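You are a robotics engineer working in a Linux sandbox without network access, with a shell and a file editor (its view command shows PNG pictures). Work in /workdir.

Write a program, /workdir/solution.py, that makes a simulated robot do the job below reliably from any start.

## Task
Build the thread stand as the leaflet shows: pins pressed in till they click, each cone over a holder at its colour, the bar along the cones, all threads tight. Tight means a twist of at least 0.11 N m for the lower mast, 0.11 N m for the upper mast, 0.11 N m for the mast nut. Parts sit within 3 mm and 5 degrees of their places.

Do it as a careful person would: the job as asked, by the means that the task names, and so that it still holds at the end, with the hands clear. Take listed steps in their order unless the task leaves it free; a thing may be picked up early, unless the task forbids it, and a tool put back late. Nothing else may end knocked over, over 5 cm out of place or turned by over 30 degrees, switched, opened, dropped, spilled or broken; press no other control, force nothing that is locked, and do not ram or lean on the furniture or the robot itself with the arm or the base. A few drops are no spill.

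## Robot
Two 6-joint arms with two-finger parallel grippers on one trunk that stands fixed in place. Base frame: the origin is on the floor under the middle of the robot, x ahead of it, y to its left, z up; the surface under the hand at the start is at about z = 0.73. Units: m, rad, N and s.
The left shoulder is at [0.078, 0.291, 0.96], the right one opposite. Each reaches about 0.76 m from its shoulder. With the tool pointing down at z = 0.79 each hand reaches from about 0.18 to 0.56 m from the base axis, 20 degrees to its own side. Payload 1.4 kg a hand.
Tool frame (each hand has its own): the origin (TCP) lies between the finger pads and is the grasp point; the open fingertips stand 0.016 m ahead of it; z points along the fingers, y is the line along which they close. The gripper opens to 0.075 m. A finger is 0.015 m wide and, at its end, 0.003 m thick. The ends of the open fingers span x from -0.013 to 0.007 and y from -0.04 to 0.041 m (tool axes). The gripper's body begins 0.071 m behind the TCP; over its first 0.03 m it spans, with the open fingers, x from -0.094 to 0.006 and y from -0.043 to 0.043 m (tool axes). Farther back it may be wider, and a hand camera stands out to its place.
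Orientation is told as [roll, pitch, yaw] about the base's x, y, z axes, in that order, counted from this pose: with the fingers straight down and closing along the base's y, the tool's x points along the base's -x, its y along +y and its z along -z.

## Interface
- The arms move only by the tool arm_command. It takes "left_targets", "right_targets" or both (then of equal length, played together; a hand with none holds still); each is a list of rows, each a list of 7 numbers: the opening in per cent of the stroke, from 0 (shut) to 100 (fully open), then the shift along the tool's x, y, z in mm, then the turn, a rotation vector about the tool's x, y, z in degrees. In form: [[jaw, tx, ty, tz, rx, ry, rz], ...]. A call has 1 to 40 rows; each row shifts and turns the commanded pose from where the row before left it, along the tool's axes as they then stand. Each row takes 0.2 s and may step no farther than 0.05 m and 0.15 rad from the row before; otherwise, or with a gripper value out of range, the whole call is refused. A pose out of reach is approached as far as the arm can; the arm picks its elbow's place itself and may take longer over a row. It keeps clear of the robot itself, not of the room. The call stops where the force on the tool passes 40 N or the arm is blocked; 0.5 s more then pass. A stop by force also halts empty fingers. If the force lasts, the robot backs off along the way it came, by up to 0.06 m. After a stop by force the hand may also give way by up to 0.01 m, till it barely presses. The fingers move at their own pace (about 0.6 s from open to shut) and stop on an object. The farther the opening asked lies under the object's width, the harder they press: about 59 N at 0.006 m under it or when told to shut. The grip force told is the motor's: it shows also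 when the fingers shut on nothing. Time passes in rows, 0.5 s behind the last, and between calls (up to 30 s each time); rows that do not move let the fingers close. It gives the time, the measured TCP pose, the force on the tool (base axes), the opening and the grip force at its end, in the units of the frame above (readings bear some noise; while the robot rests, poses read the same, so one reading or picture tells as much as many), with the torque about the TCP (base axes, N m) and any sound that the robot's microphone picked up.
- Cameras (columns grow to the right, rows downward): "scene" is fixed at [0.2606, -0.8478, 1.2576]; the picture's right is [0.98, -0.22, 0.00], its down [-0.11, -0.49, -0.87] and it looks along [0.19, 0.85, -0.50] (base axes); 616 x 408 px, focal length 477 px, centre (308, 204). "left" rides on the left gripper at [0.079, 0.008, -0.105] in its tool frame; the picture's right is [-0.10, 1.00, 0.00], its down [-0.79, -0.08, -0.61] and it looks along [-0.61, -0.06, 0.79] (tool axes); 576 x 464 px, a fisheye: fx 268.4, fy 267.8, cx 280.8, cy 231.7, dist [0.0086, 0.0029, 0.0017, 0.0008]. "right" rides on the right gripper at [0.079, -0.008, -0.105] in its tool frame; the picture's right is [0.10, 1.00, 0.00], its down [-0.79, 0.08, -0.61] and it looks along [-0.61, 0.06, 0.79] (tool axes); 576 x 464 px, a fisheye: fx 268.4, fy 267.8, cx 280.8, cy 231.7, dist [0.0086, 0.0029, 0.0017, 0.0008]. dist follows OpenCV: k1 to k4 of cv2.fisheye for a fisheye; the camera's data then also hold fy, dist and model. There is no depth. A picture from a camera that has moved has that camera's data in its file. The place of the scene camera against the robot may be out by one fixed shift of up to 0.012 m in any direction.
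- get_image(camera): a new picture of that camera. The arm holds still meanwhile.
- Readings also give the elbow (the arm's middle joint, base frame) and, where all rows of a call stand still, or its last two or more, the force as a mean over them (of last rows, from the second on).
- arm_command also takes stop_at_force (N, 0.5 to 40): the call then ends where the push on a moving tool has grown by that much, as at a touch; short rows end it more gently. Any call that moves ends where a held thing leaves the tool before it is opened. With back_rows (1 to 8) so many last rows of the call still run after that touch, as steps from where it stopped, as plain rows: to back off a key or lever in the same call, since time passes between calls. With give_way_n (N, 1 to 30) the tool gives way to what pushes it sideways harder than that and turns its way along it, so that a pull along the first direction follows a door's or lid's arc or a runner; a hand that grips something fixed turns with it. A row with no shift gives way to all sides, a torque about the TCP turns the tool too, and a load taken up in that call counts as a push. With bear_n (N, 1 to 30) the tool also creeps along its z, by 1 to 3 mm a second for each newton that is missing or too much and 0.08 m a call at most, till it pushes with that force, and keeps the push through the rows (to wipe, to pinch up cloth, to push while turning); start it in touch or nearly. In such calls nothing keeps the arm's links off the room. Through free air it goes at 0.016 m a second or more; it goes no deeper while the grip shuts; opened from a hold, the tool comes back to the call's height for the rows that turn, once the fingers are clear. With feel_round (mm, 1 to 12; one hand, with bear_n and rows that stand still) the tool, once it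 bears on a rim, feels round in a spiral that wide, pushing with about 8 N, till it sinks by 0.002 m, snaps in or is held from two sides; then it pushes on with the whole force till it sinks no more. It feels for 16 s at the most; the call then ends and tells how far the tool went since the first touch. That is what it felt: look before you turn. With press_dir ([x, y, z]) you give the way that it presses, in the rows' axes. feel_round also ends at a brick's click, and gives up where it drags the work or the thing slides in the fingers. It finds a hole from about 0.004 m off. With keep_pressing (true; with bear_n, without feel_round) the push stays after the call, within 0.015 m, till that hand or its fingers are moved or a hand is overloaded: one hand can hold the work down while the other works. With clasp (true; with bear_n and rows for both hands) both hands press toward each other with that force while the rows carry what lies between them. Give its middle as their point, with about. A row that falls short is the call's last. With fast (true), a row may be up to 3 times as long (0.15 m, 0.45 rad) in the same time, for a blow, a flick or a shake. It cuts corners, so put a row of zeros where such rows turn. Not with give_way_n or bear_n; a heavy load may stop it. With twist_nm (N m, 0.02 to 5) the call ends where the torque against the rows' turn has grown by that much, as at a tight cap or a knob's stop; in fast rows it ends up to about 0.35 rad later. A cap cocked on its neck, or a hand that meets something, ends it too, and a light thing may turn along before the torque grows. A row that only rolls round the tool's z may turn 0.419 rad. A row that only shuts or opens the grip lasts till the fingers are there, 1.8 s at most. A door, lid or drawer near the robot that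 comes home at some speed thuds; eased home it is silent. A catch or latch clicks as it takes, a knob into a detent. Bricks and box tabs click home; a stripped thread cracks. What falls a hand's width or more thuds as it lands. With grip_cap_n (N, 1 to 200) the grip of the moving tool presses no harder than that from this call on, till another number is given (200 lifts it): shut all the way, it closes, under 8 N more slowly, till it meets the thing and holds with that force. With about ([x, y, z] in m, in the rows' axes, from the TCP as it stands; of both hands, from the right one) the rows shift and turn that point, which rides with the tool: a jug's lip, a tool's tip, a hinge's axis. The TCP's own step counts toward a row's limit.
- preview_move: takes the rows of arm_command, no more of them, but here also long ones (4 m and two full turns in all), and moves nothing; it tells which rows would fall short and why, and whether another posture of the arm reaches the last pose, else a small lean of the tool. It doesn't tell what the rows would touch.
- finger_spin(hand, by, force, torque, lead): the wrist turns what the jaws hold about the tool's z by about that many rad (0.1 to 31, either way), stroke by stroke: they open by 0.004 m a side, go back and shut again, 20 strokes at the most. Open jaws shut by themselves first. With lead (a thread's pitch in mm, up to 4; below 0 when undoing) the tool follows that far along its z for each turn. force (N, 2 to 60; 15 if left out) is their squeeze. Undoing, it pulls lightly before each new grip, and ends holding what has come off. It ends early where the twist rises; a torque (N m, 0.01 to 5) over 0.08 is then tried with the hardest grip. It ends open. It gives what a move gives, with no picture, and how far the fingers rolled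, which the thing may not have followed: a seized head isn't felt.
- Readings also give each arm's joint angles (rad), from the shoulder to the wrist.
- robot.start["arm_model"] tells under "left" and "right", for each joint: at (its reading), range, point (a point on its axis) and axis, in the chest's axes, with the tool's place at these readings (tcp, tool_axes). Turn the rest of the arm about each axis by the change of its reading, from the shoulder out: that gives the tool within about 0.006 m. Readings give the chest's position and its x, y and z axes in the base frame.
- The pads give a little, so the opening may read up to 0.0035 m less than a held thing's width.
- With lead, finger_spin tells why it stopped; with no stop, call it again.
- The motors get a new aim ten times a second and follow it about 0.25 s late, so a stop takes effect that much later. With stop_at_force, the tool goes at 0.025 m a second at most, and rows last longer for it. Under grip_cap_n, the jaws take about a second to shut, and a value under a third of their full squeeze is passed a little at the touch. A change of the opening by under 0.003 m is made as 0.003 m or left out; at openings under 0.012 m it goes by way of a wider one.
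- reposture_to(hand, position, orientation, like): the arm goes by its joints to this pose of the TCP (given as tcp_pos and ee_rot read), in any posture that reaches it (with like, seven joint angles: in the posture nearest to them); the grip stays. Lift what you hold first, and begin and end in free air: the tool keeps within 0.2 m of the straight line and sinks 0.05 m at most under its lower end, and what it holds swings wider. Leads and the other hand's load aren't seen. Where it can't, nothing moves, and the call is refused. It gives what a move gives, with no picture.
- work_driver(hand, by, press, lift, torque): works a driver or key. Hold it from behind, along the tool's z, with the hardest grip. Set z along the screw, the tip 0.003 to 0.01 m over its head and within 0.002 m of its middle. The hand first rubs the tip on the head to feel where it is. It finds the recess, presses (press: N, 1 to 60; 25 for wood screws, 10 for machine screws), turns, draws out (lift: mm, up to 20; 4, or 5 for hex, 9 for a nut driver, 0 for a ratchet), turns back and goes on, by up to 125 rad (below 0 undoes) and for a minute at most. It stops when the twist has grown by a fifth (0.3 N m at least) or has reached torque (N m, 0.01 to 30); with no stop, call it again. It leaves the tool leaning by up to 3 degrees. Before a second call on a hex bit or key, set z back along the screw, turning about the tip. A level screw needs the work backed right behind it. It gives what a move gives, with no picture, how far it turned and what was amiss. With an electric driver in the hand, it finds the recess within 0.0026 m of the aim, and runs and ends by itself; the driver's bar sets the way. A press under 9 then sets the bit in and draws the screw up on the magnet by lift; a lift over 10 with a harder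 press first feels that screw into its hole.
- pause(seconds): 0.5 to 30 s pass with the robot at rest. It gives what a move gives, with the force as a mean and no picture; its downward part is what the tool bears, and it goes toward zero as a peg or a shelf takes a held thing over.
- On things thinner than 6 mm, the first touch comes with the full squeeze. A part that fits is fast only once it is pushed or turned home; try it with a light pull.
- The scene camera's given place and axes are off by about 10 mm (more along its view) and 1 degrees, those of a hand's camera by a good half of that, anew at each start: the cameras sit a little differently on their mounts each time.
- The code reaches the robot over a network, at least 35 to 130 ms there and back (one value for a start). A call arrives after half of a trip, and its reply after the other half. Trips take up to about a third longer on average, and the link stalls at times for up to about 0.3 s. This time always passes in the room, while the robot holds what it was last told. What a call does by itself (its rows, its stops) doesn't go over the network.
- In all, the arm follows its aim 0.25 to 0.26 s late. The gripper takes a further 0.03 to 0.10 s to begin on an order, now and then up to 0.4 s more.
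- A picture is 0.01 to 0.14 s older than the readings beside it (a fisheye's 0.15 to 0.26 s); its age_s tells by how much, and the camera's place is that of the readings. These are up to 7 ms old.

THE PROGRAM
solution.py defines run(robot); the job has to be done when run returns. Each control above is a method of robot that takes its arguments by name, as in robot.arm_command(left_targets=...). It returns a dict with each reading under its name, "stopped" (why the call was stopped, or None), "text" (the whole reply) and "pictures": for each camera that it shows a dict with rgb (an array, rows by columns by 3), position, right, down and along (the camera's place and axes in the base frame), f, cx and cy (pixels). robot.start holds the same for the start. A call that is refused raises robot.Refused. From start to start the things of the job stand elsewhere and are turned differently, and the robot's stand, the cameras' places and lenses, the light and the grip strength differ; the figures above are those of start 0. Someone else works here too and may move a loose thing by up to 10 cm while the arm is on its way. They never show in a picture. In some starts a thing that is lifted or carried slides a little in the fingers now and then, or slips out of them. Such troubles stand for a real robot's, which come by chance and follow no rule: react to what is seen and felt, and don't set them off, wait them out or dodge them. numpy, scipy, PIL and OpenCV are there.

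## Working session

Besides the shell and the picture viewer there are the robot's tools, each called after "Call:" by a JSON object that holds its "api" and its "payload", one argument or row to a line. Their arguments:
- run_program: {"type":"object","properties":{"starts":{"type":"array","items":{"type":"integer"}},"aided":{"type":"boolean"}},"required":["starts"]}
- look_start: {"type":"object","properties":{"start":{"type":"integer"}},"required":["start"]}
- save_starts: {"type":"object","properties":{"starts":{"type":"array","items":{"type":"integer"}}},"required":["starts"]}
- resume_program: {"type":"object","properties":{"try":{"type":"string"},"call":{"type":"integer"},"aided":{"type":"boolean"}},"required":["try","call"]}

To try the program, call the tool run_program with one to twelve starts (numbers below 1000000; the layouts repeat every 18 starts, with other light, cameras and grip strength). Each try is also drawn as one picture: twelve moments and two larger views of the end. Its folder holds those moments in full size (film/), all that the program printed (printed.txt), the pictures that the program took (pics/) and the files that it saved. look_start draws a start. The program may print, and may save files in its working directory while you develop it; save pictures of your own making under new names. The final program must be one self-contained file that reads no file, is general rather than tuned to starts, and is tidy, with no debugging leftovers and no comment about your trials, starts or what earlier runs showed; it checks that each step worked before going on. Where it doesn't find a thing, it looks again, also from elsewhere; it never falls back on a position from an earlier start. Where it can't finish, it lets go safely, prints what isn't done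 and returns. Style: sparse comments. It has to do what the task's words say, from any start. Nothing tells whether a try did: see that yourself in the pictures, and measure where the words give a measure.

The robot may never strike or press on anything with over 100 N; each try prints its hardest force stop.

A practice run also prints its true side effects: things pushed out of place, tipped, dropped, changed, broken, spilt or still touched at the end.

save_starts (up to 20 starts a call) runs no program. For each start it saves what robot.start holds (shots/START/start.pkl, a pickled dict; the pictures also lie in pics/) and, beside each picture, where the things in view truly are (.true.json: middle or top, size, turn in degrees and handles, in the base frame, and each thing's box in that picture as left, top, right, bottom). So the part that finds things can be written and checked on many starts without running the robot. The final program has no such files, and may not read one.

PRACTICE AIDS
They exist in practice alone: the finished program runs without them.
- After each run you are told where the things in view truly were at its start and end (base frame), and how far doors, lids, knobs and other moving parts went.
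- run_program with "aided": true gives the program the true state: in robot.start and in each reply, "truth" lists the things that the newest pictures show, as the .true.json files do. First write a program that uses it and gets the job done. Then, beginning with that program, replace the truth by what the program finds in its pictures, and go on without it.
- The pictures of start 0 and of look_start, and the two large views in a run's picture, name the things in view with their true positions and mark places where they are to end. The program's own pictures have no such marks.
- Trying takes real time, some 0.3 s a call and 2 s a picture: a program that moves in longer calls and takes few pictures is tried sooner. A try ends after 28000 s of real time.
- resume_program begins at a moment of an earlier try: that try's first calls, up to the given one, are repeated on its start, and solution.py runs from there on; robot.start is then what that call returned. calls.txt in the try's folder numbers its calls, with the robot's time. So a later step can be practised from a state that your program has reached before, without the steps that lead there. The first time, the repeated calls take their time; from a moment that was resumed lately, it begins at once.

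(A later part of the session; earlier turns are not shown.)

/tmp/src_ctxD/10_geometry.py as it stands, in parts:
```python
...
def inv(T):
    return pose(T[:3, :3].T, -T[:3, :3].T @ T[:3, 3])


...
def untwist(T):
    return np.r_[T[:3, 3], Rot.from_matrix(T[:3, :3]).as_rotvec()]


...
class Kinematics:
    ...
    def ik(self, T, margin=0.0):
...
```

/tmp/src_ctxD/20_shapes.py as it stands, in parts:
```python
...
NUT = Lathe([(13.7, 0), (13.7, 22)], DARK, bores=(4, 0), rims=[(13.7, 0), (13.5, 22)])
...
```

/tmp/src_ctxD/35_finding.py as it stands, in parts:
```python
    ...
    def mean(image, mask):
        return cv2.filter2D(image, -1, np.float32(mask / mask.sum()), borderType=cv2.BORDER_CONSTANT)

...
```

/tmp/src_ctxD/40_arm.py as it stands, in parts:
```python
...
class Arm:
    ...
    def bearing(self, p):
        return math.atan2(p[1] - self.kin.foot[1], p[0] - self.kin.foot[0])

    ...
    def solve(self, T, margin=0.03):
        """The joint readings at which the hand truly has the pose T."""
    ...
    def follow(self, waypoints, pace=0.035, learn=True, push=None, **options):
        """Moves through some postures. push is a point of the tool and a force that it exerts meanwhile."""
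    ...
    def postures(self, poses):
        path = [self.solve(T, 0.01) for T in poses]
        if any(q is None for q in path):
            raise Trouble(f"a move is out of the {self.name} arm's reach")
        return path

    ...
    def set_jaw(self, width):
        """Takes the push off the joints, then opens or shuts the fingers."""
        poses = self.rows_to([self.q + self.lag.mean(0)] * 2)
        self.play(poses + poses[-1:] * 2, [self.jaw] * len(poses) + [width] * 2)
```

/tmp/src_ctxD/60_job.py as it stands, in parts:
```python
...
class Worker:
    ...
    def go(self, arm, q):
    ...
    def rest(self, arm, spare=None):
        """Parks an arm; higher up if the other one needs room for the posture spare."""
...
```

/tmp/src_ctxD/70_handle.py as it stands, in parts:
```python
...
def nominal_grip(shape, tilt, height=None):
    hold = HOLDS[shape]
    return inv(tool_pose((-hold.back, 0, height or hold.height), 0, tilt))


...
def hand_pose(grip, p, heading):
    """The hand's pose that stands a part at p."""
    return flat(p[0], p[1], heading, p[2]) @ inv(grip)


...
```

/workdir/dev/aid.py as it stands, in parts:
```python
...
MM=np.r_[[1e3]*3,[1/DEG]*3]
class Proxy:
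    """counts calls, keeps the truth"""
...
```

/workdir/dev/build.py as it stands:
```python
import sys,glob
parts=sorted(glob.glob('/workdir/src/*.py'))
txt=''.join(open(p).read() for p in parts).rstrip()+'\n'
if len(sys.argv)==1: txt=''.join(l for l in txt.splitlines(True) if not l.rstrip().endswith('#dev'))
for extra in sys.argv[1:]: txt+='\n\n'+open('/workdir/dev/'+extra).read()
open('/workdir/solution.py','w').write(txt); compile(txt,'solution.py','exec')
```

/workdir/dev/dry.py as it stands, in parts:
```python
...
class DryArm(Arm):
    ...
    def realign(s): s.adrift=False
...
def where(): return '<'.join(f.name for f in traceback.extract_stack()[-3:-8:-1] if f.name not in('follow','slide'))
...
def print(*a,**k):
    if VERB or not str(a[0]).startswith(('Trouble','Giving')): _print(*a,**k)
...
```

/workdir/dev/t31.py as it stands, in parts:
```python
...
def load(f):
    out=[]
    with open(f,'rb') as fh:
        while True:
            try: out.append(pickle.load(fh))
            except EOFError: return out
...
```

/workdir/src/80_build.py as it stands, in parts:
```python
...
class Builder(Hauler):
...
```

```bash
cd /workdir && awk '/MARK s15/,0' runs/044_start152/out.txt | cut -c1-230 | grep -v "guess\|close\|truth" | head -90
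```

```text
MARK s15 mast nut t=0 checkpoint s15 call 1276 real 1583 cpu 526
  #1276 plan 1.49 ('left', 'mast nut', 0.74, -0.3829504007192654)
  #1278 sight mast nut [-5.13  3.11 -0.49  0.03  0.08  0.01] score 0.49 n 55 share 1.00 ([0.589, 0.087], 0.73, 129.0, 0)
  #1281 gripped 26.70 55.30 [-1.49 -0.81 -0.72 -0.24 -0.01  0.13]
# 1283 heard: thud
DROP mast nut row 10 of 24 hand [0.52 0.03 1.  ]
Trouble: the mast nut slipped out of the fingers.
   at offer:2803 < bring:2402 < mount:2483 < persist:2592 # 1285
checkpoint t1286 call 1286 real 1591 cpu 527
  #1303 base found 0.80 [ 0.68  1.12 -0.6   0.02 -0.09  0.02]
    pin block 0.62 [410. 262. 730.] 8;    peg board 0.66 [595. 260. 730.] 7;  #1303 missing ['mast nut']
  #1321 base found 0.87 [-0.51 -0.71  0.01  0.01 -0.    0.03]
    pin block 0.63 [410. 261. 730.] 8;    peg board 0.68 [595. 261. 730.] 6;  #1321 missing ['mast nut']
  #1326 plan 1.36 ('left', 'mast nut', 0.74, -1.1790180343494403)
  #1328 sight mast nut [ 2.49  2.2  -0.58  0.05  0.    0.04] score 0.58 n 55 share 1.00 ([0.552, 0.095], 0.73, 129.0, 0)
  #1331 gripped 26.70 54.90 [-1.31  1.17 -1.33  0.69  0.28  0.08]
  #1334 held -3.0 1.6 mast nut [ 0.09 -0.08  1.55 -0.    0.33  0.  ] score 0.49 n 34 share 0.62 ([0.465, -0.05], 0.996, 155.0, 1)
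  #1337 side mast nut [ 4.78 -0.12  4.4  -0.03 -7.44 -0.14] score 0.49 n 23 share 0.41 ([0.465, -0.05], 0.996, 155.0, 1)
  #1337 again mast nut [ 2.4  -0.04  3.41  0.01 -7.32  0.  ] score 0.63 n 30 share 0.55 ([0.465, -0.05], 0.996, 155.0, 1)
  #1337 sight cone stand base [-0.84 -1.15 -0.22  0.01 -0.    0.07] score 0.82 n 192 share 0.66 ([0.454, -0.05], 0.73, -65.0, 0)
  #1343 peck 0 [0. 0.] [-2.17  0.23] -3.50 3.90
  #1344 on thread 10.32
  #1345 stroke 0.69 0.11 True [-0.08 -0.08  0.06] [-8.2  4.1 -4.2] [ 1.89  0.42 -1.07]
  #1350 stroke 1.39 0.33 True [-0.12 -0.03  0.06] [-6.8  4.3  0.6] [ 1.96 -0.95 -1.57]
  #1355 stroke 1.39 0.55 True [-0.12  0.    0.06] [-8.2  4.7  0. ] [ 1.41 -0.77  0.51]
Trouble: the mast nut slipped out of the fingers.
   at play:1031 < set_jaw:1151 < screw_on:2450 < mount:2494 < persist:2592 # 1436
checkpoint t1437 call 1437 real 1857 cpu 556
  #1456 base found 0.80 [ 0.93  0.6   0.06  0.   -0.05  0.05]
    mast nut 0.65 [453. -47. 969.] 7;    pin block 0.65 [410. 261. 730.] 8;    peg board 0.65 [596. 260. 730.] 6;  #1456 missing []
  #1456 plan 1.75 ('right', 'mast nut', 0.5, 0.573021482497396)
  #1458 sight mast nut [-0.79  0.51  0.16  0.02  0.    0.01] score 0.51 n 55 share 1.00 ([0.46, -0.047], 0.972, 123.0, 0)
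  #1462 gripped 26.70 54.90 [-0.82  0.42  0.67 -0.06  0.41 -0.34]
  #1463 on thread -0.65
  #1464 stroke 1.10 4.27 True [-0.06  0.01  0.02] [-5.5 -4.5  0.3] [ 1.04 -0.93 -1.99]
  #1468 stroke 2.20 4.62 True [ 0.04 -0.02  0.06] [-5.8 -5.   0.1] [ 0.44 -0.31  0.38]
  #1492 stroke 0.87 6.16 False [0.22 0.05 0.  ] [-0.7 -1.1 -1.8] [ -3.17  -1.97 -11.24]
  #1500 stroke 0.09 6.17 False [ 0.09 -0.04 -0.25] [-3.8 -1.  -1.7] [-0.04 -1.06  4.15]
  #1505 left [ 0.94 -2.62 -0.15  0.    0.    0.  ] mast nut [-0.9  -3.63 -0.06  0.03  0.01 -0.22] score 0.57 n 55 share 1.00 ([0.46, -0.047], 0.969, 95.0, 0)

MARK s16 t=0 checkpoint s16 call 1505 real 1980 cpu 560
  #1512 bar thread guide bar [ -1.02  -1.38  -0.74  -0.05   0.09 -42.83] score 0.91 n 196 share 0.93 ([0.46, -0.048], 0.957, -107.0, 0)
  #1512 bar thread guide bar [ -0.88  -2.41  -0.76  -0.08   0.11 -42.81] score 0.91 n 161 share 0.77 ([0.46, -0.048], 0.957, -107.0, 0)
  #1512 bar turn [(np.float64(0.91), -42.8), (np.float64(0.91), -42.9)]
  #1514 sight thread guide bar [ 1.13 -0.69 -0.06 -0.    0.07  0.47] score 0.88 n 90 share 0.56 ([0.46, -0.048], 0.957, -107.0, 0)
  #1518 gripped 17.00 55.40 [ 0.88 -0.14  0.85 -0.07  0.41  0.36]
  #1519 turned back -18.43 -0.46 [-0.11 -0.07 -0.12] [-1.8  0.3 -0.2]
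  #1521 plan 1.75 ('right', 'mast nut', 0.5, 0.5719916928200871)
  #1523 sight mast nut [-0.41 -5.28 -0.84 -0.09 -0.03  0.02] score 0.58 n 55 share 1.00 ([0.46, -0.047], 0.969, 118.0, 0)
  #1526 gripped 26.70 54.60 [ 1.1   0.3   1.48 -0.11  0.09  0.01]
  #1527 on thread -1.26
  #1528 stroke 0.49 6.25 False [ 0.    0.07 -0.16] [7.6 7.2 4.9] [ 1.33  1.14 -1.33]
  #1532 stroke 0.06 6.26 False [ 0.07  0.09 -0.27] [-3.7 -1.2  0. ] [-0.02 -1.57 -2.01]
  #1537 left [ 0.94 -2.69 -0.18 -0.   -0.01 -0.  ] mast nut [-1.48 -3.58  0.02  0.02  0.05 -0.06] score 0.56 n 55 share 1.00 ([0.46, -0.047], 0.969, 87.0, 0)
  #1544 bar thread guide bar [ -1.33  -1.19  -0.73  -0.03   0.11 -42.66] score 0.91 n 196 share 0.93 ([0.46, -0.048], 0.957, -107.0, 0)
  #1544 bar thread guide bar [ -0.8   -0.91  -0.31   0.01   0.17 -42.79] score 0.92 n 158 share 0.75 ([0.46, -0.048], 0.957, -107.0, 0)
  #1544 bar turn [(np.float64(0.91), -42.7), (np.float64(0.92), -42.9)]
  #1546 sight thread guide bar [ 1.11 -0.67 -0.05 -0.03  0.05  0.22] score 0.81 n 122 share 0.58 ([0.46, -0.048], 0.957, -107.0, 0)
  #1549 gripped 16.70 55.40 [-0.57 -0.07 -1.04 -0.31 -0.    0.05]
  #1550 turned back -18.39 -0.57 [-0.04 -0.03 -0.11] [-5.  -1.5  0.1]
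  #1552 plan 1.75 ('right', 'mast nut', 0.5, 0.5719916928200871)
  #1554 sight mast nut [-0.67 -4.22 -0.34 -0.05  0.    0.02] score 0.63 n 55 share 1.00 ([0.46, -0.047], 0.969, 110.0, 0)
  #1559 gripped 26.50 55.20 [ 0.08  0.1  -0.5  -0.31 -0.4   0.27]
  #1560 on thread -0.78
  #1561 stroke 0.52 6.34 False [ 0.04  0.06 -0.12] [1.8 1.3 1.4] [ 0.47  1.61 -1.7 ]
  #1566 stroke 0.05 6.35 False [ 0.13  0.02 -0.17] [-2.5 -0.1  0.2] [-0.61 -2.   -1.03]
  #1571 left [ 0.78 -2.48 -0.12 -0.    0.    0.  ] mast nut [-1.65 -2.61  0.32  0.12  0.01 -0.03] score 0.57 n 54 share 0.98 ([0.46, -0.047], 0.969, 82.0, 0)
  #1578 bar thread guide bar [ -1.25  -1.39  -1.07  -0.08   0.12 -43.82] score 0.91 n 196 share 0.93 ([0.46, -0.048], 0.957, -108.0, 0)
  #1578 bar thread guide bar [ -1.72  -2.37  -0.84  -0.1    0.11 -43.75] score 0.93 n 158 share 0.75 ([0.46, -0.048], 0.957, -108.0, 0)
  #1578 bar turn [(np.float64(0.91), -43.8), (np.float64(0.93), -43.9)]
  #1580 sight thread guide bar [ 1.37 -0.74 -0.1  -0.    0.07  0.13] score 0.93 n 90 share 0.56 ([0.46, -0.048], 0.957, -108.0, 0)
  #1583 gripped 17.00 54.80 [ 1.12 -0.13  0.53 -0.14  0.01  0.29]
  #1585 turned back -18.91 -0.15 [ 0.02 -0.05 -0.1 ] [-4.  -0.4  0. ]
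  #1587 plan 1.75 ('right', 'mast nut', 0.5, 0.5719916928200871)
  #1589 sight mast nut [-0.48 -4.07 -0.22 -0.04  0.02  0.01] score 0.59 n 55 share 1.00 ([0.46, -0.047], 0.969, 107.0, 0)
  #1593 gripped 26.50 55.20 [ 0.41 -0.07 -0.26  0.13  0.52 -0.08]
  #1594 on thread -0.73
  #1595 stroke 0.47 6.42 False [-0.05  0.11 -0.19] [5.9 5.8 4.6] [ 0.97  0.21 -1.17]
  #1599 stroke 0.05 6.43 False [ 0.1   0.03 -0.2 ] [-3.8 -3.2  1.2] [-0.62 -1.62 -1.75]
  #1604 left [ 0.91 -2.69 -0.15 -0.    0.   -0.  ] mast nut [-1.48 -3.72 -0.1   0.01  0.03 -0.08] score 0.58 n 55 share 1.00 ([0.46, -0.047], 0.969, 82.0, 0)
  #1611 bar thread guide bar [ -1.28  -1.22  -0.67  -0.02   0.16 -42.52] score 0.88 n 194 share 0.92 ([0.46, -0.048], 0.957, -107.0, 0)
  #1611 bar thread guide bar [ -0.72  -2.07  -0.82  -0.09   0.06 -42.67] score 0.92 n 160 share 0.76 ([0.46, -0.048], 0.957, -107.0, 0)
  #1611 bar turn [(np.float64(0.88), -42.5), (np.float64(0.92), -42.7)]
  #1613 sight thread guide bar [ 1.04 -0.72 -0.03  0.    0.09  0.13] score 0.95 n 90 share 0.56 ([0.46, -0.048], 0.957, -107.0, 0)
  #1616 gripped 16.70 54.90 [-0.78 -0.13 -0.42 -0.02 -0.09  0.05]
  #1617 turned back -18.31 -0.14 [ 0.   -0.1  -0.08] [-7.4 -2.4  0.7]
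  #1619 plan 1.75 ('right', 'mast nut', 0.5, 0.5719916928200871)
  #1621 sight mast nut [-0.3  -4.38 -0.29 -0.04 -0.    0.01] score 0.59 n 55 share 1.00 ([0.46, -0.047], 0.969, 106.0, 0)
  #1624 gripped 26.70 55.40 [ 1.45  0.61  0.74 -0.09  0.26  0.09]
  #1625 on thread -0.99
```

```bash
cd /workdir && cat > dev/lagp.py <<'EOF'
import pickle,sys,numpy as np
np.set_printoptions(precision=1,suppress=True,linewidth=200)
f=open(f'/workdir/runs/{sys.argv[1]}/lag.pk','rb'); a,b=int(sys.argv[2]),int(sys.argv[3])
while True:
    try: d=pickle.load(f)
    except EOFError: break
    if a<=d['n']<=b: print(d['n'],d['by'][:8],d['rows'],int(d['ran']),d['p']*1e3,'q6 %.2f'%d['q'][5],'err',(d['goal']-d['q'])*1e3,'F',d['F'], *(['lag',d['lag'].ravel()*1e3] if len(sys.argv)>4 else []))
EOF
python3 dev/lagp.py 044_start152 1459 1502; grep "^#149[0-9]" runs/044_start152/log.txt | cut -c1-250 | head -5
```

```text
1459 slide 6 1 [455.  -43.6 990.2] q6 0.09 err [-1.1 -9.8  8.7  1.5  1.2 -0.9] F [5.8 2.4 2.6]
1460 settle 1 1 [453.9 -44.3 987.4] q6 0.08 err [ 2.5 -0.6  0.7  1.4  1.3 -1. ] F [1.9 1.8 1.2]
1461 settle 1 1 [454.3 -45.3 987.6] q6 0.08 err [ 0.1  0.5  0.3  2.6 -1.2  3.3] F [3.7 1.3 1.5]
1464 screw_on 12 1 [454.8 -47.4 986.7] q6 1.20 err [-2.7  0.5 -1.5  3.2 -2.7  4.4] F [-5.5 -4.5  0.3]
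1466 screw_on 21 1 [451.  -44.8 989. ] q6 -1.05 err [  2.7   8.5 -13.5   4.2   2.6   1.3] F [-8.2 -2.5 -4.2]
1468 screw_on 21 1 [454.2 -46.8 989. ] q6 1.20 err [-0.6  5.5 -8.3  7.9  1.5  5.2] F [-5.8 -5.   0.1]
1470 screw_on 21 1 [452.3 -44.5 989.4] q6 -1.05 err [ 1.3 -0.1  3.  -3.   2.3 -0.2] F [3.3 1.4 2.9]
1472 screw_on 21 1 [455.1 -46.8 987.5] q6 1.21 err [ 0.5  1.9 -7.7  9.4  4.8  0.2] F [1.1 1.6 0.3]
1474 screw_on 21 1 [451.5 -44.4 988.1] q6 -1.05 err [  0.3   4.9 -10.2   3.7  -1.6   2.5] F [-10.9  -4.3  -4.8]
1476 screw_on 21 1 [454.3 -46.5 985.8] q6 1.21 err [ -0.5   5.2 -19.8  16.9   7.9   3.2] F [-6.2 -5.4 -0.5]
1478 screw_on 21 1 [450.6 -44.1 989.1] q6 -1.05 err [ -0.5   9.7 -14.9   6.1  -0.5  -1.2] F [-5.  -1.8 -1.9]
1480 screw_on 21 1 [454.7 -46.3 988.6] q6 1.20 err [-3.5 -6.8 11.1 -4.2 -3.4  5.1] F [-0.3 -0.9  0.5]
1482 screw_on 21 1 [451.  -43.4 988.3] q6 -1.05 err [ -0.8   7.9 -15.1   8.7  -0.9   1. ] F [-8.1 -2.3 -4. ]
1484 screw_on 21 1 [455.  -46.9 985.5] q6 1.21 err [ -0.1  -1.6 -10.1  10.4   1.3   1.5] F [-4.5 -6.  -0.7]
1486 screw_on 21 1 [450.7 -45.2 986.2] q6 -1.04 err [  0.4  11.7 -29.4  15.3  -4.3  -7.6] F [-7.7 -2.7 -4.2]
1487 settle 1 1 [455.  -43.1 989.6] q6 -1.05 err [ 0.  -4.9 11.   3.4  0.2  5.2] F [7.4 2.6 2.8]
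1488 settle 1 1 [450.8 -47.1 986. ] q6 -1.05 err [ -0.7   1.7 -13.6  -2.3  -5.1   1.5] F [4.4 2.1 1.8]
1489 settle 1 1 [456.2 -42.3 990.4] q6 -1.05 err [ 1.1 -0.1  4.3 15.   4.5  3.4] F [-0.9 -0.6  0.2]
1490 settle 3 1 [446.2 -48.2 977.1] q6 -1.04 err [ -0.1   1.2 -45.8   2.2   1.7  -1.7] F [-0.3  0.2 -1.2]
1492 screw_on 21 0 [451.  -46.9 977.4] q6 -0.13 err [  92.6  208.1 -403.3  435.7  568.6 1339.7] F [-0.7 -1.1 -1.8]
1494 screw_on 3 1 [458.6 -41.6 996.5] q6 -0.16 err [-0.  -5.1 31.6 -0.7 -2.6  0.9] F [3.4 1.8 0.3]
1495 settle 3 1 [452.2 -46.1 991.1] q6 -0.16 err [ -0.1   0.3  10.5 -16.4  -1.2   0.7] F [-2.9 -0.8  0.2]
1496 settle 3 1 [454.5 -44.4 991.9] q6 -0.16 err [ 0.7 -1.4 13.4 -6.2  1.2  2.2] F [-3.6 -1.8 -0.6]
1497 settle 1 1 [456.3 -43.  991.8] q6 -0.16 err [ 0.1 -1.7 10.9  5.   2.3  2.9] F [-6.8 -3.7 -3.2]
1498 settle 3 1 [452.9 -46.1 990.4] q6 -0.16 err [  0.2   1.2   5.9 -10.   -0.9   4.3] F [-2.4 -1.1  0. ]
1500 screw_on 14 0 [453.6 -46.3 992.8] q6 -0.07 err [  88.8  230.9 -386.2  436.1  535.5 1282.5] F [-3.8 -1.  -1.7]
1502 screw_on 4 1 [456.7 -46.4 992. ] q6 0.06 err [ 6.  -3.  15.7 -5.6 13.4 20. ] F [-6.3 -3.5 -1.1]
#1490 arm_command {'right_targets': 4} 
#1491 arm_command {'right_targets': 4} 
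#1492 arm_command {'right_targets': 22, 'twist_nm': 0.28} stopped in row 9 (right hand): the torque grew by the amount asked; the commanded pose is now the measured one
#1493 arm_command {'right_targets': 4} 
#1494 arm_command {'right_targets': 4} 
```

```bash
cd /workdir && python3 dev/lagp.py 037_start127 640 734 | grep screw | cut -c1-130
```

```text
652 screw_on 12 1 [450.3 -74.6 991.3] q6 1.14 err [-1.  -6.4 11.6 -3.5  2.1  0.9] F [-4.7 -5.2 -2.3]
654 screw_on 21 1 [448.7 -72.8 991.1] q6 -1.14 err [-1.9 -9.1  7.4 -3.7 -0.4  4.1] F [0.2 0.8 0.5]
657 screw_on 21 1 [452.3 -76.3 991.5] q6 1.13 err [ 2.6 -3.9  0.2 10.3  0.8  7.4] F [-5.1 -5.3  0.5]
659 screw_on 21 1 [448.9 -73.1 992.4] q6 -1.14 err [ 1.   2.4 -6.8  9.1  4.3  1.2] F [-7.  -1.  -3.3]
661 screw_on 21 1 [453.3 -76.6 992.4] q6 1.13 err [  2.   -7.1   8.6   6.4 -12.    8.6] F [-5.4 -5.6 -0.1]
663 screw_on 21 1 [449.2 -72.3 992.1] q6 -1.14 err [-1.5 -2.5  2.2  4.8  1.1 -0.9] F [-7.3 -1.6 -5. ]
666 screw_on 21 1 [450.9 -75.  991.8] q6 1.14 err [-0.2 -4.   4.9  3.  -2.4 -0.1] F [-4.5 -5.1  0.5]
668 screw_on 21 1 [448.9 -74.7 992.1] q6 -1.14 err [ 1.8  4.  -6.5  5.7  1.6  2. ] F [-0.2  0.2 -0.5]
670 screw_on 21 1 [451.9 -75.9 992.2] q6 1.13 err [ 0.9 -6.4 12.1  0.2 -1.7  7.8] F [-5.2 -4.5  0.6]
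672 screw_on 21 1 [447.9 -74.3 991.4] q6 -1.13 err [-2.   3.6 -5.8  3.9 -5.4 -6.3] F [-7.5 -2.  -2.7]
674 screw_on 21 1 [451.9 -76.2 991.6] q6 1.13 err [-0.4 -2.4  4.   6.8 -5.1 11.6] F [-4.6 -5.   0.6]
676 screw_on 21 1 [448.6 -74.6 990.7] q6 -1.14 err [ 1.  -2.2  2.2 -2.8 -0.4  2.6] F [-7.7 -2.6 -3.8]
678 screw_on 21 1 [451.9 -75.7 991.3] q6 1.14 err [ 0.8 -6.6 12.  -0.6 -4.2  0.2] F [-5.  -5.6 -0.3]
680 screw_on 21 1 [448.1 -73.4 989.4] q6 -1.13 err [-2.  -0.7 -3.6  3.9 -2.3 -3.3] F [-6.8 -2.4 -2.7]
682 screw_on 21 1 [452.8 -76.3 989.4] q6 1.13 err [  1.7 -11.2  13.1   1.2  -7.3   8.8] F [-4.7 -5.  -0.5]
684 screw_on 21 1 [448.4 -74.9 989.6] q6 -1.14 err [-0.6 -3.2  3.2 -4.4 -0.7 -0. ] F [-1.7 -0.6  1.1]
686 screw_on 21 1 [451.8 -75.6 989.3] q6 1.14 err [ -0.7 -11.9  16.3  -4.8  -6.4   1.2] F [-5.9 -6.9 -0.4]
688 screw_on 21 1 [448.  -74.4 989.5] q6 -1.14 err [ 0.4 -5.3  8.  -9.6  0.2  3.7] F [-7.6 -2.7 -4.1]
690 screw_on 21 1 [452.  -76.2 989.6] q6 1.14 err [ 0.   0.  -1.1 10.  -5.9  3.3] F [-4.8 -5.2  0.2]
692 screw_on 21 1 [448.2 -74.  989.2] q6 -1.14 err [-0.2  0.2 -1.1  0.2  1.   1.5] F [-2.5 -0.5 -1.2]
694 screw_on 21 1 [452.3 -76.2 988. ] q6 1.14 err [-0.3 -7.6  7.   4.  -7.1  4.1] F [-4.  -5.  -0.2]
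696 screw_on 21 1 [448.7 -74.1 988.5] q6 -1.14 err [-0.4  1.9 -5.1  5.8 -0.4 -2.3] F [-6.9 -2.8 -3.4]
698 screw_on 21 1 [451.9 -76.  988.2] q6 1.14 err [-1.8 -4.9  4.5  5.2 -9.8  4.8] F [-5.1 -6.1 -0.2]
700 screw_on 21 1 [448.3 -73.3 988.3] q6 -1.13 err [-3.1 -4.4  6.7 -3.6 -0.8 -4.2] F [-7.8 -1.7 -4.7]
702 screw_on 21 1 [453.4 -76.4 988.2] q6 1.14 err [ -0.1  -6.9   8.7   6.2 -12.9   5. ] F [1.7 0.1 1.2]
704 screw_on 21 1 [450.4 -74.7 987.3] q6 -1.14 err [ 4.1 -3.5  1.6  3.6  5.5  4.2] F [-7.6 -1.7 -2.5]
706 screw_on 21 1 [451.7 -75.5 987.3] q6 1.14 err [ 1.  -2.2  0.6  8.8 -5.5  3.8] F [-4.5 -6.6  0. ]
708 screw_on 21 1 [448.9 -73.8 986.7] q6 -1.14 err [-0.3  1.2 -5.6  7.3 -2.7 -0.9] F [-6.5 -2.1 -3.1]
710 screw_on 21 1 [452.2 -76.1 986.4] q6 1.14 err [-1.8 -5.5  3.6  7.  -9.8  5.3] F [-3.7 -5.2  0.1]
712 screw_on 21 1 [449.1 -73.6 987.3] q6 -1.14 err [-0.3 -6.5 11.3 -5.7 -1.1 -1.5] F [-10.5  -3.3  -5.5]
714 screw_on 21 1 [453.  -76.7 987.4] q6 1.12 err [ -0.5   2.   -4.7  18.1 -13.3  18.1] F [-3.6 -3.5  0.9]
716 screw_on 21 1 [450.1 -73.9 987.9] q6 -1.14 err [ 0.3  6.7 -7.7 14.   0.8 -1.1] F [-8.2 -1.9 -2.9]
718 screw_on 21 1 [452.3 -76.3 987.6] q6 1.13 err [ -3.3  -6.6  12.   -0.1 -19.6   6.9] F [ 0.4 -0.7  1.6]
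720 screw_on 21 1 [448.8 -73.9 986.2] q6 -1.14 err [ -0.2   7.5 -13.5  13.    2.2   2.5] F [-5.8 -1.8 -2.5]
722 screw_on 21 0 [452.9 -75.5 986. ] q6 0.70 err [  19.8  118.2 -200.3  261.1  109.6  445.3] F [5.2 3.7 3.9]
724 screw_on 10 1 [448.3 -71.7 987. ] q6 -0.25 err [-1.7 -2.5  7.1 -1.7  7.1 10.3] F [-0.4  0.5  1.7]
729 screw_on 14 0 [449.5 -77.4 984.6] q6 -0.17 err [ 103.   224.9 -375.3  457.9  549.5 1307.7] F [-3.3 -0.9 -0.4]
731 screw_on 4 1 [447.6 -74.5 987.3] q6 -0.00 err [-1.3  5.1 -0.7 -1.7  6.4  8.6] F [3.6 0.6 0.8]
```

```bash
cd /workdir && cat > /tmp/l.py <<'EOF'
import pickle,sys,numpy as np
np.set_printoptions(precision=0,suppress=True,linewidth=220)
f=open(f'/workdir/runs/044_start152/lag.pk','rb')
while True:
    try: d=pickle.load(f)
    except EOFError: break
    if 1478<=d['n']<=1500: print(d['n'],d['by'][:6],int(d['learn']),'q3 %.2f'%d['q'][2],'want',(d['goal']-d['q0'])[1:4]*1e3,'way',d['way'][1:4],'cmd-goal',(d['cmd']-d['goal'])[1:4]*1e3,'got',(d['q']-d['q0'])[1:4]*1e3,'cmd-q',(d['cmd']-d['q'])[1:4]*1e3,'lag',d['lag'][:,1:4].ravel()*1e3)
EOF
python3 /tmp/l.py
```

```text
1478 screw_ 1 q3 0.77 want [ 21. -51.  37.] way [ 1. -1.  1.] cmd-goal [ 14. -12.   8.] got [ 12. -36.  31.] cmd-q [ 24. -27.  14.] lag [ 14.  11.   8. -12. -12. -16.]
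1480 screw_ 0 q3 0.77 want [-1.  1. -3.] way [ 1. -1.  1.] cmd-goal [ 25. -16.  15.] got [  6. -10.   1.] cmd-q [18. -5. 10.] lag [ 19.  11.  11. -12. -20. -16.]
1482 screw_ 1 q3 0.77 want [ 11. -17.  17.] way [ 1. -1.  1.] cmd-goal [ 19. -20.  11.] got [ 3. -1.  9.] cmd-q [ 27. -35.  19.] lag [ 19.  11.  11. -12. -20. -16.]
1484 screw_ 0 q3 0.79 want [-4. -5.  2.] way [ 1. -1.  1.] cmd-goal [ 29. -18.  19.] got [-3.  5. -8.] cmd-q [ 27. -28.  29.] lag [ 23.  11.  15. -12. -21. -16.]
1486 screw_ 1 q3 0.79 want [ 15. -52.  38.] way [ 1. -1.  1.] cmd-goal [ 23. -21.  15.] got [  3. -23.  22.] cmd-q [ 35. -51.  30.] lag [ 23.  11.  15. -12. -21. -16.]
1487 settle 1 q3 0.77 want [ 0. -9.  0.] way [ 0. -1.  0.] cmd-goal [  8. -36.   3.] got [  5. -20.  -3.] cmd-q [  4. -25.   7.] lag [ 29.  11.  23. -12. -36. -16.]
1488 settle 1 q3 0.78 want [ 0.  0. 11.] way [0. 0. 1.] cmd-goal [  8. -10.  23.] got [-2. 14. 13.] cmd-q [ 10. -23.  20.] lag [ 29.  11.  23. -12. -31. -16.]
1489 settle 1 q3 0.77 want [ 0. -8. -6.] way [ 0. -1. -1.] cmd-goal [  8. -31. -16.] got [  0. -13. -21.] cmd-q [  8. -26.  -1.] lag [ 29.  11.  21. -12. -31. -16.]
1490 settle 1 q3 0.82 want [ 0.  4. 14.] way [0. 1. 1.] cmd-goal [ 8. 11. 21.] got [-1. 50. 12.] cmd-q [ 10. -35.  24.] lag [ 29.  11.  21. -12. -28.  -9.]
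1492 screw_ 0 q3 1.18 want [ -1. -43.  22.] way [ 1. -1.  1.] cmd-goal [ 35. -25.  27.] got [-209.  361. -414.] cmd-q [ 243. -428.  462.] lag [ 29. -12.  23. -12. -28.  -9.]
1494 screw_ 1 q3 1.13 want [-19.  -6.  -6.] way [-1. -1. -1.] cmd-goal [-12. -28.  -9.] got [-14. -38.  -5.] cmd-q [-17.   3.  -9.] lag [ 29. -12.  23. -12. -28.  -9.]
1495 settle 1 q3 1.14 want [ 0. 22.  8.] way [0. 1. 1.] cmd-goal [  7. -12.  23.] got [-0. 12. 24.] cmd-q [ 7. -1.  6.] lag [ 29. -12.  23. -15. -13.  -9.]
1496 settle 1 q3 1.14 want [  0.  11. -17.] way [ 0.  1. -1.] cmd-goal [ 7. -6. -9.] got [  1.  -2. -11.] cmd-q [  6.   7. -15.] lag [ 29.  -6.  14. -15. -13.  -9.]
1497 settle 1 q3 1.14 want [ 0. 11. -4.] way [ 0.  1. -1.] cmd-goal [  7.  -5. -12.] got [ 2. -0. -9.] cmd-q [ 5.  6. -7.] lag [ 29.  -5.  14. -15. -13. -12.]
1498 settle 1 q3 1.14 want [0. 8. 8.] way [0. 1. 1.] cmd-goal [ 7. -3. 14.] got [-1.  2. 18.] cmd-q [8. 2. 4.] lag [ 29.  -3.  14. -15. -13. -10.]
1500 screw_ 0 q3 1.17 want [ 213. -356.  407.] way [ 1. -1.  1.] cmd-goal [35. -9. 13.] got [-18.  30. -29.] cmd-q [ 265. -395.  450.] lag [ 29.  -2.   9. -15. -13. -10.]
```

```bash
cd /workdir && cat > /tmp/l.py <<'EOF'
import pickle,sys,numpy as np
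np.set_printoptions(precision=0,suppress=True,linewidth=220)
def load(r):
    f=open(f'/workdir/runs/{r}/lag.pk','rb'); L=[]
    while True:
        try: L.append(pickle.load(f))
        except EOFError: return L
for r,a,b in (('044_start152',1340,1436),('044_start152',1460,1490),('037_start127',640,730),('037_start128',0,9999)):
    print(r)
    for d in load(r):
        if a<=d['n']<=b and d['by']=='screw_on' and d['learn'] and d['held']=='mast nut': print(d['n'],'%.2f'%d['q'][2],(d['cmd']-d['q'])*1e3,end=' | ')
    print()
EOF
python3 /tmp/l.py; grep -n "^#1[34][0-9][0-9]" runs/044_start152/log.txt | grep -v "arm_command {'[a-z_]*': [0-9]*\(, 'twist_nm': 0.28\)*} $" | cut -c1-150 | tail -8
```

```text
044_start152
1347 0.69 [ 19. -20.  41.  -9.   9.  19.] | 1352 0.71 [ 20. -17.  34.  -6.  11.  19.] | 1357 0.72 [ 18. -16.  31.  -3.  10.  22.] | 1362 0.73 [ 18. -13.  29.  -4.   8.  16.] | 1367 0.73 [ 19. -13.  29.  -5.  13.  14.] | 1371 0.71 [ 20. -21.  42. -11.  11.  17.] | 1375 0.72 [ 18. -19.  42. -13.  10.  18.] | 1379 0.72 [ 16. -20.  44. -11.   4.  17.] | 1383 0.73 [ 19. -19.  42. -10.  12.  15.] | 1387 0.74 [ 19. -15.  35.  -5.  11.  21.] | 1391 0.72 [ 19. -23.  49. -16.   8.  17.] | 1395 0.73 [ 19. -21.  44.  -9.  10.  18.] | 1399 0.74 [ 20. -19.  44. -15.  12.  15.] | 1403 0.74 [ 16. -18.  38.  -5.   2.  16.] | 1407 0.74 [ 19. -23.  48. -13.  11.  21.] | 1411 0.73 [ 19. -27.  60. -22.  13.  17.] | 1415 0.74 [ 17. -24.  51. -13.   7.  19.] | 1423 0.73 [ 16. -25.  53. -16.   7.  17.] | 1431 0.72 [ 18. -30.  63. -20.  10.  18.] | 
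044_start152
1466 0.77 [ -4.  16. -16.   9.  -6.  -8.] | 1470 0.76 [-4. 12. -6.  4. -5. -9.] | 1474 0.77 [ -5.  17. -18.   9.  -8.  -6.] | 1478 0.77 [ -6.  24. -27.  14.  -7.  -8.] | 1482 0.77 [ -6.  27. -35.  19.  -8.  -7.] | 1486 0.79 [ -5.  35. -51.  30. -12. -15.] | 
037_start127
654 0.95 [ -3.   4.  10. -11. -11.  -9.] | 659 0.97 [ -1.  11.  -6.   0.  -7. -10.] | 663 0.96 [ -3.   7.  -0.   0.  -8. -12.] | 668 0.97 [-0. 13. -8.  5. -7. -9.] | 672 0.98 [ -3.  14. -10.   6. -13. -16.] | 676 0.97 [ -1.  10.  -5.   1. -11. -11.] | 680 0.98 [ -4.  13. -10.   7. -13. -15.] | 684 0.98 [ -3.  10.  -5.   0. -13. -14.] | 688 0.97 [ -3.   7.   2.  -7. -12. -10.] | 692 0.98 [ -3.  10.  -3.  -2. -11. -10.] | 696 0.99 [ -3.  11.  -8.   4. -12. -13.] | 700 0.98 [ -6.   6.   1.  -4. -13. -16.] | 704 0.99 [ -1.   8.  -5.   1.  -7. -10.] | 708 1.00 [ -3.  11. -12.   6. -12. -13.] | 712 0.99 [ -3.   4.   2.  -5. -12. -14.] | 716 1.01 [ -3.  14. -18.  12. -10. -14.] | 720 1.02 [ -3.  18. -28.  18.  -9. -11.] | 724 1.34 [ -4.  12. -14.   9.  -3.  -2.] | 
037_start128
652 1.01 [ 3.  2. -2.  3. -6.  2.] | 656 1.00 [ 1. -3.  5. -1. -6. -3.] | 660 1.02 [  3.   4.  -4.  10. -10.  -1.] | 664 1.01 [ 2.  0.  2.  2. -9. -2.] | 668 1.01 [  2.   2.  -1.   4. -10.  -3.] | 672 1.03 [  8.   8. -12.  11.  -1.   1.] | 676 1.03 [  5.   8. -15.  13.  -7.   2.] | 680 1.03 [  6.   9. -16.  14.  -1.  -1.] | 684 1.02 [  7.   3. -10.  10.  -3.   6.] | 688 1.03 [  6.   5. -10.  12.  -4.   3.] | 692 1.02 [ 6. -1. -1.  6. -4.  4.] | 696 1.03 [ 7.  0. -5. 12. -3.  5.] | 700 1.03 [ 8. -1. -5. 12. -4.  4.] | 704 1.05 [  7.   8. -22.  24.  -2.   4.] | 708 1.03 [ 6. -4. -2. 10. -1.  8.] | 712 1.04 [  6.   5. -17.  21.  -0.   3.] | 718 1.04 [ 7. -1. -7. 14.  3.  6.] | 722 1.22 [ -4.  10. -10.   4.  -1.   4.] | 727 1.23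 [  4. -14.  13.  -6.   7.  21.] | 
1445:#1445 get_image {'camera': 'left'} 
1447:#1447 get_image {'camera': 'left'} 
1450:#1450 get_image {'camera': 'right'} 
1452:#1452 get_image {'camera': 'right'} 
1454:#1454 get_image {'camera': 'right'} 
1456:#1456 get_image {'camera': 'right'} 
1458:#1458 get_image {'camera': 'right'} 
1492:#1492 arm_command {'right_targets': 22, 'twist_nm': 0.28} stopped in row 9 (right hand): the torque grew by the amount asked; the commanded pose 
```

```bash
cd /workdir && cat > dev/t40.py <<'EOF'
import pickle,sys,numpy as np,glob
np.set_printoptions(precision=1,suppress=True,linewidth=220)
def load(p):
    f=open(p,'rb'); L=[]
    while True:
        try: L.append(pickle.load(f))
        except EOFError: return L
runs=[load(p) for p in sorted(glob.glob('/workdir/runs/03[4-9]*/lag.pk')+glob.glob('/workdir/runs/044*/lag.pk'))]
L0=np.array([[4,10,8,6,8,7],[-4,-11,-7,-8,-7,-6]])/1000
def old(lag,d):
    obs=d['cmd']-d['q']; way=d['way']
    for side,sign in enumerate((1,-1)):
        seen=(way==sign)&(np.abs(d['q']-d['q0'])>.002); stuck=(way==sign)&~seen
        lag[side]+=np.where(seen,.5*(obs-lag[side]),np.where(stuck,.0015*sign,0))
    return np.clip(lag,-.04,.04)
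def new(g,h,actual=True,lo=.3,hi=2.5,ineq=.5):
    def f(lag,d):
        obs=d['cmd']-d['q']; way=d['way'].copy(); mv=d['q']-d['q0']; moved=np.abs(mv)>.002
        if actual: way=np.where((way==0)&(np.abs(mv)>.003),np.sign(mv),way)
        own=np.where(way>0,lag[0],lag[1])
        r=np.where(way==0,ineq*(obs-np.clip(obs,lag[1],lag[0])),np.where(moved,obs-own,.003*way))
        off,fr=lag.mean(0)+g*r,np.clip((lag[0]-lag[1])/2+h*r*way,lo*(L0[0]-L0[1])/2,hi*(L0[0]-L0[1])/2)
        return np.array([off+fr,off-fr])
    return f
def ev(rule):
    E={'settle':[], 'slide':[], 'go':[], 'screw_on':[]}
    for R in runs:
        lag={'left':L0.copy(),'right':L0.copy()}
        for d in R:
            if not(d['ran'] and d['learn']): continue
            l=lag[d['arm']]; way=d['way']; seen=(way!=0)&(np.abs(d['q']-d['q0'])>.002)
            e=np.where(seen,d['cmd']-d['q']-np.where(way>0,l[0],l[1]),np.nan)
            if d['by'] in E: E[d['by']].append(e)
            lag[d['arm']]=rule(l,d)
    return ' | '.join('%s %s %.0f'%(k[:3],np.sqrt(np.nanmean(np.array(v)**2,0))*1e3,np.nanpercentile(np.abs(v),99.7)*1e3) for k,v in E.items())
print('old',ev(old))
for a in [(.25,.25),(.3,.1),(.4,.1),(.5,.1),(.4,.05),(.6,.1),(.4,.2),(.2,.05),(.1,.05)]: print(a,ev(new(*a)))
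print(ev(new(.4,.1,False,ineq=0))); print(ev(new(.4,.1,hi=1.6)))
EOF
python3 dev/t40.py
```

```text
old set [ 3.4  9.7 20.3 11.2  4.3  3.4] 85 | sli [2.4 6.8 9.7 8.7 3.4 3.5] 51 | go [3.9 6.8 8.8 7.1 5.  5.1] 30 | scr [ 2.   6.8 13.  10.5  5.2  7. ] 41
(0.25, 0.25) set [ 3.2  4.8 12.   8.5  4.2  3.3] 39 | sli [2.2 5.9 8.9 8.7 3.5 3.5] 42 | go [4.  7.  9.6 7.7 4.9 5.1] 33 | scr [ 2.   6.9 12.8 10.3  5.2  7. ] 40
(0.3, 0.1) set [ 2.8  4.9 11.7  8.2  4.2  3.2] 38 | sli [2.2 5.8 8.7 8.6 3.5 3.3] 41 | go [3.9 6.8 9.4 7.4 4.9 5. ] 32 | scr [ 2.   6.8 12.9 10.5  5.2  7. ] 38
(0.4, 0.1) set [ 2.8  4.6 11.1  7.7  4.   3.1] 34 | sli [2.3 5.5 8.4 8.4 3.6 3.3] 37 | go [4.  6.8 9.4 7.4 5.  5.1] 30 | scr [ 2.   7.  13.  10.7  5.1  7. ] 41
(0.5, 0.1) set [ 2.9  4.5 10.9  7.6  4.   3.1] 32 | sli [2.4 5.3 8.1 8.2 3.7 3.3] 31 | go [4.1 6.9 9.5 7.5 5.2 5.3] 30 | scr [ 2.1  7.2 13.3 11.   5.   6.9] 43
(0.4, 0.05) set [ 3.   4.8 11.3  7.9  4.1  3.2] 35 | sli [2.3 5.6 8.3 8.4 3.8 3.3] 37 | go [4.  6.8 9.3 7.4 5.  5. ] 30 | scr [ 2.   7.  13.  10.7  5.1  6.9] 41
(0.6, 0.1) set [ 3.1  4.5 11.   7.6  4.   3.2] 31 | sli [2.5 5.2 8.  8.1 3.9 3.4] 29 | go [4.2 7.  9.6 7.6 5.4 5.4] 30 | scr [ 2.1  7.5 13.6 11.3  5.   6.8] 43
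(0.4, 0.2) set [ 2.6  4.5 11.   7.7  4.   3.1] 34 | sli [2.3 5.5 8.4 8.5 3.4 3.4] 38 | go [4.1 7.  9.6 7.6 5.1 5.3] 31 | scr [ 2.1  7.1 13.1 10.8  5.1  7. ] 42
(0.2, 0.05) set [ 3.1  5.7 13.3  9.3  4.6  3.5] 44 | sli [2.2 6.1 8.8 8.8 3.6 3.3] 43 | go [3.8 6.7 9.2 7.4 4.7 4.8] 34 | scr [ 2.   6.9 13.  10.3  5.3  7.1] 37
(0.1, 0.05) set [ 3.6  6.5 15.4 11.   5.   3.8] 58 | sli [2.2 6.4 9.  8.8 3.6 3.4] 40 | go [3.8 6.7 9.1 7.4 4.6 4.7] 36 | scr [ 2.1  7.2 13.6 10.2  5.4  7.3] 39
set [ 3.2  4.6 11.3  7.6  4.   3.3] 36 | sli [2.4 5.4 8.1 8.2 3.6 3.3] 36 | go [3.9 6.9 9.5 7.4 5.  5. ] 30 | scr [ 2.   6.9 12.9 10.6  5.   7. ] 41
set [ 2.4  4.7 11.2  7.8  4.   3.1] 34 | sli [2.2 5.6 8.4 8.5 3.6 3.3] 37 | go [4.1 6.8 9.4 7.4 5.  5.1] 31 | scr [ 2.   7.  13.  10.7  5.1  7. ] 41
```

```bash
cd /workdir && python3 dev/lagp.py 044_start152 1405 1437 | cut -c1-130
```

```text
1405 screw_on 14 1 [451.9 -46.1 997.4] q6 -0.67 err [ 2.9 -8.3 23.2 -4.9  4.6 -8.8] F [-7.3  4.1  0.3]
1407 screw_on 14 1 [451.9 -42.9 994.8] q6 0.68 err [ 1.5 -4.   8.8 -4.7  4.8  4.7] F [-4.6  6.7 -3.2]
1409 screw_on 14 1 [452.3 -46.7 995.7] q6 -0.66 err [  3.7 -12.4  24.5  -2.8   5.1 -14. ] F [-9.6  5.8  1.1]
1411 screw_on 14 1 [451.8 -43.9 996.5] q6 0.69 err [  0.9  -6.4  20.3 -10.8   4.4  -1.3] F [-6.1  6.8 -3.4]
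1413 screw_on 14 1 [451.8 -46.9 997. ] q6 -0.66 err [  4.  -16.5  37.7 -12.7   2.8 -17.8] F [-7.5  4.6  0.4]
1415 screw_on 14 1 [453.1 -44.5 998. ] q6 0.69 err [-1.9 -0.1 10.7  3.4 -4.1  0.7] F [-4.3  6.4 -3.9]
1416 settle 3 1 [451.7 -45.7 998.1] q6 0.69 err [ 2.1 -3.6 18.4 -3.8 -1.6  0.2] F [ 2.2 -2.4  2.1]
1417 settle 1 1 [451.7 -45.8 997.6] q6 0.68 err [1.2 1.6 7.4 3.8 0.6 1.1] F [ 1.7 -2.8  3.6]
1418 settle 1 1 [451.8 -45.4 997.3] q6 0.68 err [ 1.1 -0.3 10.5  0.4  0.2  3.6] F [-2.3  2.7 -1.9]
1419 settle 1 1 [ 452.9  -46.2 1000.4] q6 0.69 err [-0.9 -2.8 25.6 -5.7 -3.  -4.8] F [-5.   4.9 -2.9]
1421 screw_on 14 1 [ 453.  -48. 1002.] q6 -0.67 err [ 0.6 -8.8 39.1 -6.1  7.9 -9.2] F [-8.   4.7  0.1]
1423 screw_on 14 1 [452.  -45.3 998.1] q6 0.69 err [-2.  -0.7 13.1  0.4 -2.4  0.9] F [-6.2  6.7 -4.2]
1424 settle 1 1 [ 451.4  -46.4 1000.1] q6 0.69 err [ 2.1 -1.6 23.2 -6.7  2.3  0.2] F [-4.8  5.8 -2.9]
1425 settle 3 1 [451.3 -45.4 998.9] q6 0.70 err [ 0.6 -1.  16.3 -3.1 -2.1 -4.6] F [-5.6  5.8 -3.3]
1426 settle 1 1 [451.3 -45.5 999.1] q6 0.70 err [ 0.3 -0.4 15.6 -1.   0.1  0.3] F [-3.2  3.5 -2.8]
1427 settle 3 1 [451.5 -45.9 999.7] q6 0.69 err [ 1.2 -0.3 18.8 -3.5  1.   1.1] F [ 1.4 -1.1  2.2]
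1429 screw_on 14 1 [ 452.5  -47.2 1003.3] q6 -0.66 err [  5.5  -3.6  32.6  -2.5  19.2 -22.2] F [-8.1  4.2 -0.3]
1431 screw_on 14 1 [453.9 -44.4 998.4] q6 0.68 err [ 1.2 -5.6 23.1 -3.1  2.8  3.9] F [-5.2  7.1 -4.5]
1432 settle 3 1 [ 452.2  -45.9 1001.2] q6 0.68 err [ 2.9 -4.  30.  -9.2 -1.9  1.4] F [ 1.2 -1.1  2. ]
1433 settle 3 1 [ 451.6  -45.9 1002.1] q6 0.69 err [  1.1  -7.2  39.4 -15.9   0.1  -1.3] F [-5.9  7.5 -5. ]
1434 settle 3 1 [ 452.6  -45.8 1001.9] q6 0.68 err [ 1.2 -1.2 27.6 -5.8  0.3  1.4] F [-6.7  7.2 -4.2]
1435 settle 3 1 [ 452.8  -46.6 1002.8] q6 0.69 err [ -0.1  -7.9  41.7 -11.5   0.6   0.3] F [-3.9  4.6 -2.7]
```

```bash
cd /workdir && cat > dev/e24.py <<'EOF'
def run(robot):
    w=Builder(Proxy(robot)); a=w.left; w.unsure=False; w.rest(w.right)
    grip=nominal_grip(NUT,.74); p=np.array([.452,-.046,.975]); mid=a.bearing(p)
    def arc(h0,h1): return a.postures([hand_pose(grip,p,h) for h in np.linspace(h0,h1,13)[1:]])
    w.go(a,a.solve(hand_pose(grip,p,mid+.7)))
    for mode in ('plain','twist','jaws'):
        a.realign(); print(mode)
        for k in range(7):
            a.follow(arc(mid+.7,mid-.7),.03,learn=False,**({'twist_nm':2.} if mode=='twist' else {}))
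            if mode=='jaws': a.set_jaw(.046)
            a.follow(arc(mid-.7,mid+.7),.04,learn=False)
            print(untwist(inv(a.reading)@a.command)*MM,(a.kin.ik(a.command)-a.q)*1e3)
            if mode=='jaws': a.set_jaw(0)
    print(w.robot.last['text'])
EOF
python3 dev/build.py aid.py e24.py
```

```text
(no output)
```

Call:
{"api": "run_program", "payload": {
  "starts": [152],
  "aided": true
}}

```text
start 152: the program ran to its end; ended at 183 s after 63 calls; force stops 0; side effects: none; picture: runs/045_start152/film.png
truly, at the start (base frame, m): cone stand base middle [0.575, -0.048, 0.749], turned -68.0 degrees; cone holder middle [0.317, 0.346, 0.748], turned 26.0 degrees; brown thread cone middle [0.454, -0.452, 0.785], turned 118.0 degrees; cone holder middle [0.332, 0.274, 0.748], turned -77.0 degrees; blue thread cone middle [0.336, -0.221, 0.785], turned -3.0 degrees; cone holder middle [0.337, 0.162, 0.748], turned 8.0 degrees; black thread cone middle [0.516, -0.315, 0.785], turned 175.0 degrees; cone holder middle [0.327, 0.039, 0.748], turned 86.0 degrees; red thread cone middle [0.336, -0.467, 0.785], turned -17.0 degrees; thread guide bar middle [0.418, -0.126, 0.736], turned -92.0 degrees; spool pin middle [0.415, 0.33, 0.776], turned 10.0 degrees; spool pin middle [0.423, 0.286, 0.776], turned 10.0 degrees; spool pin middle [0.43, 0.243, 0.776], turned 10.0 degrees; spool pin middle [0.438, 0.199, 0.776], turned 10.0 degrees; lower mast middle [0.628, 0.285, 0.807], turned -31.0 degrees; upper mast middle [0.597, 0.233, 0.804], turned -31.0 degrees
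truly, at the end (base frame, m): cone stand base middle [0.575, -0.048, 0.749], turned -68.0 degrees; cone holder middle [0.317, 0.346, 0.748], turned 26.0 degrees; brown thread cone middle [0.454, -0.452, 0.785], turned 118.0 degrees; cone holder middle [0.332, 0.274, 0.748], turned -77.0 degrees; blue thread cone middle [0.336, -0.221, 0.785], turned -3.0 degrees; cone holder middle [0.337, 0.162, 0.748], turned 8.0 degrees; black thread cone middle [0.516, -0.315, 0.785], turned 175.0 degrees; cone holder middle [0.327, 0.039, 0.748], turned 86.0 degrees; red thread cone middle [0.336, -0.467, 0.785], turned -17.0 degrees; thread guide bar middle [0.418, -0.126, 0.736], turned -92.0 degrees; spool pin middle [0.415, 0.33, 0.776], turned 10.0 degrees; spool pin middle [0.423, 0.286, 0.776], turned 10.0 degrees; spool pin middle [0.43, 0.243, 0.776], turned 10.0 degrees; spool pin middle [0.438, 0.199, 0.776], turned 10.0 degrees; lower mast middle [0.628, 0.285, 0.807], turned -31.0 degrees; upper mast middle [0.597, 0.233, 0.804], turned -31.0 degrees
```

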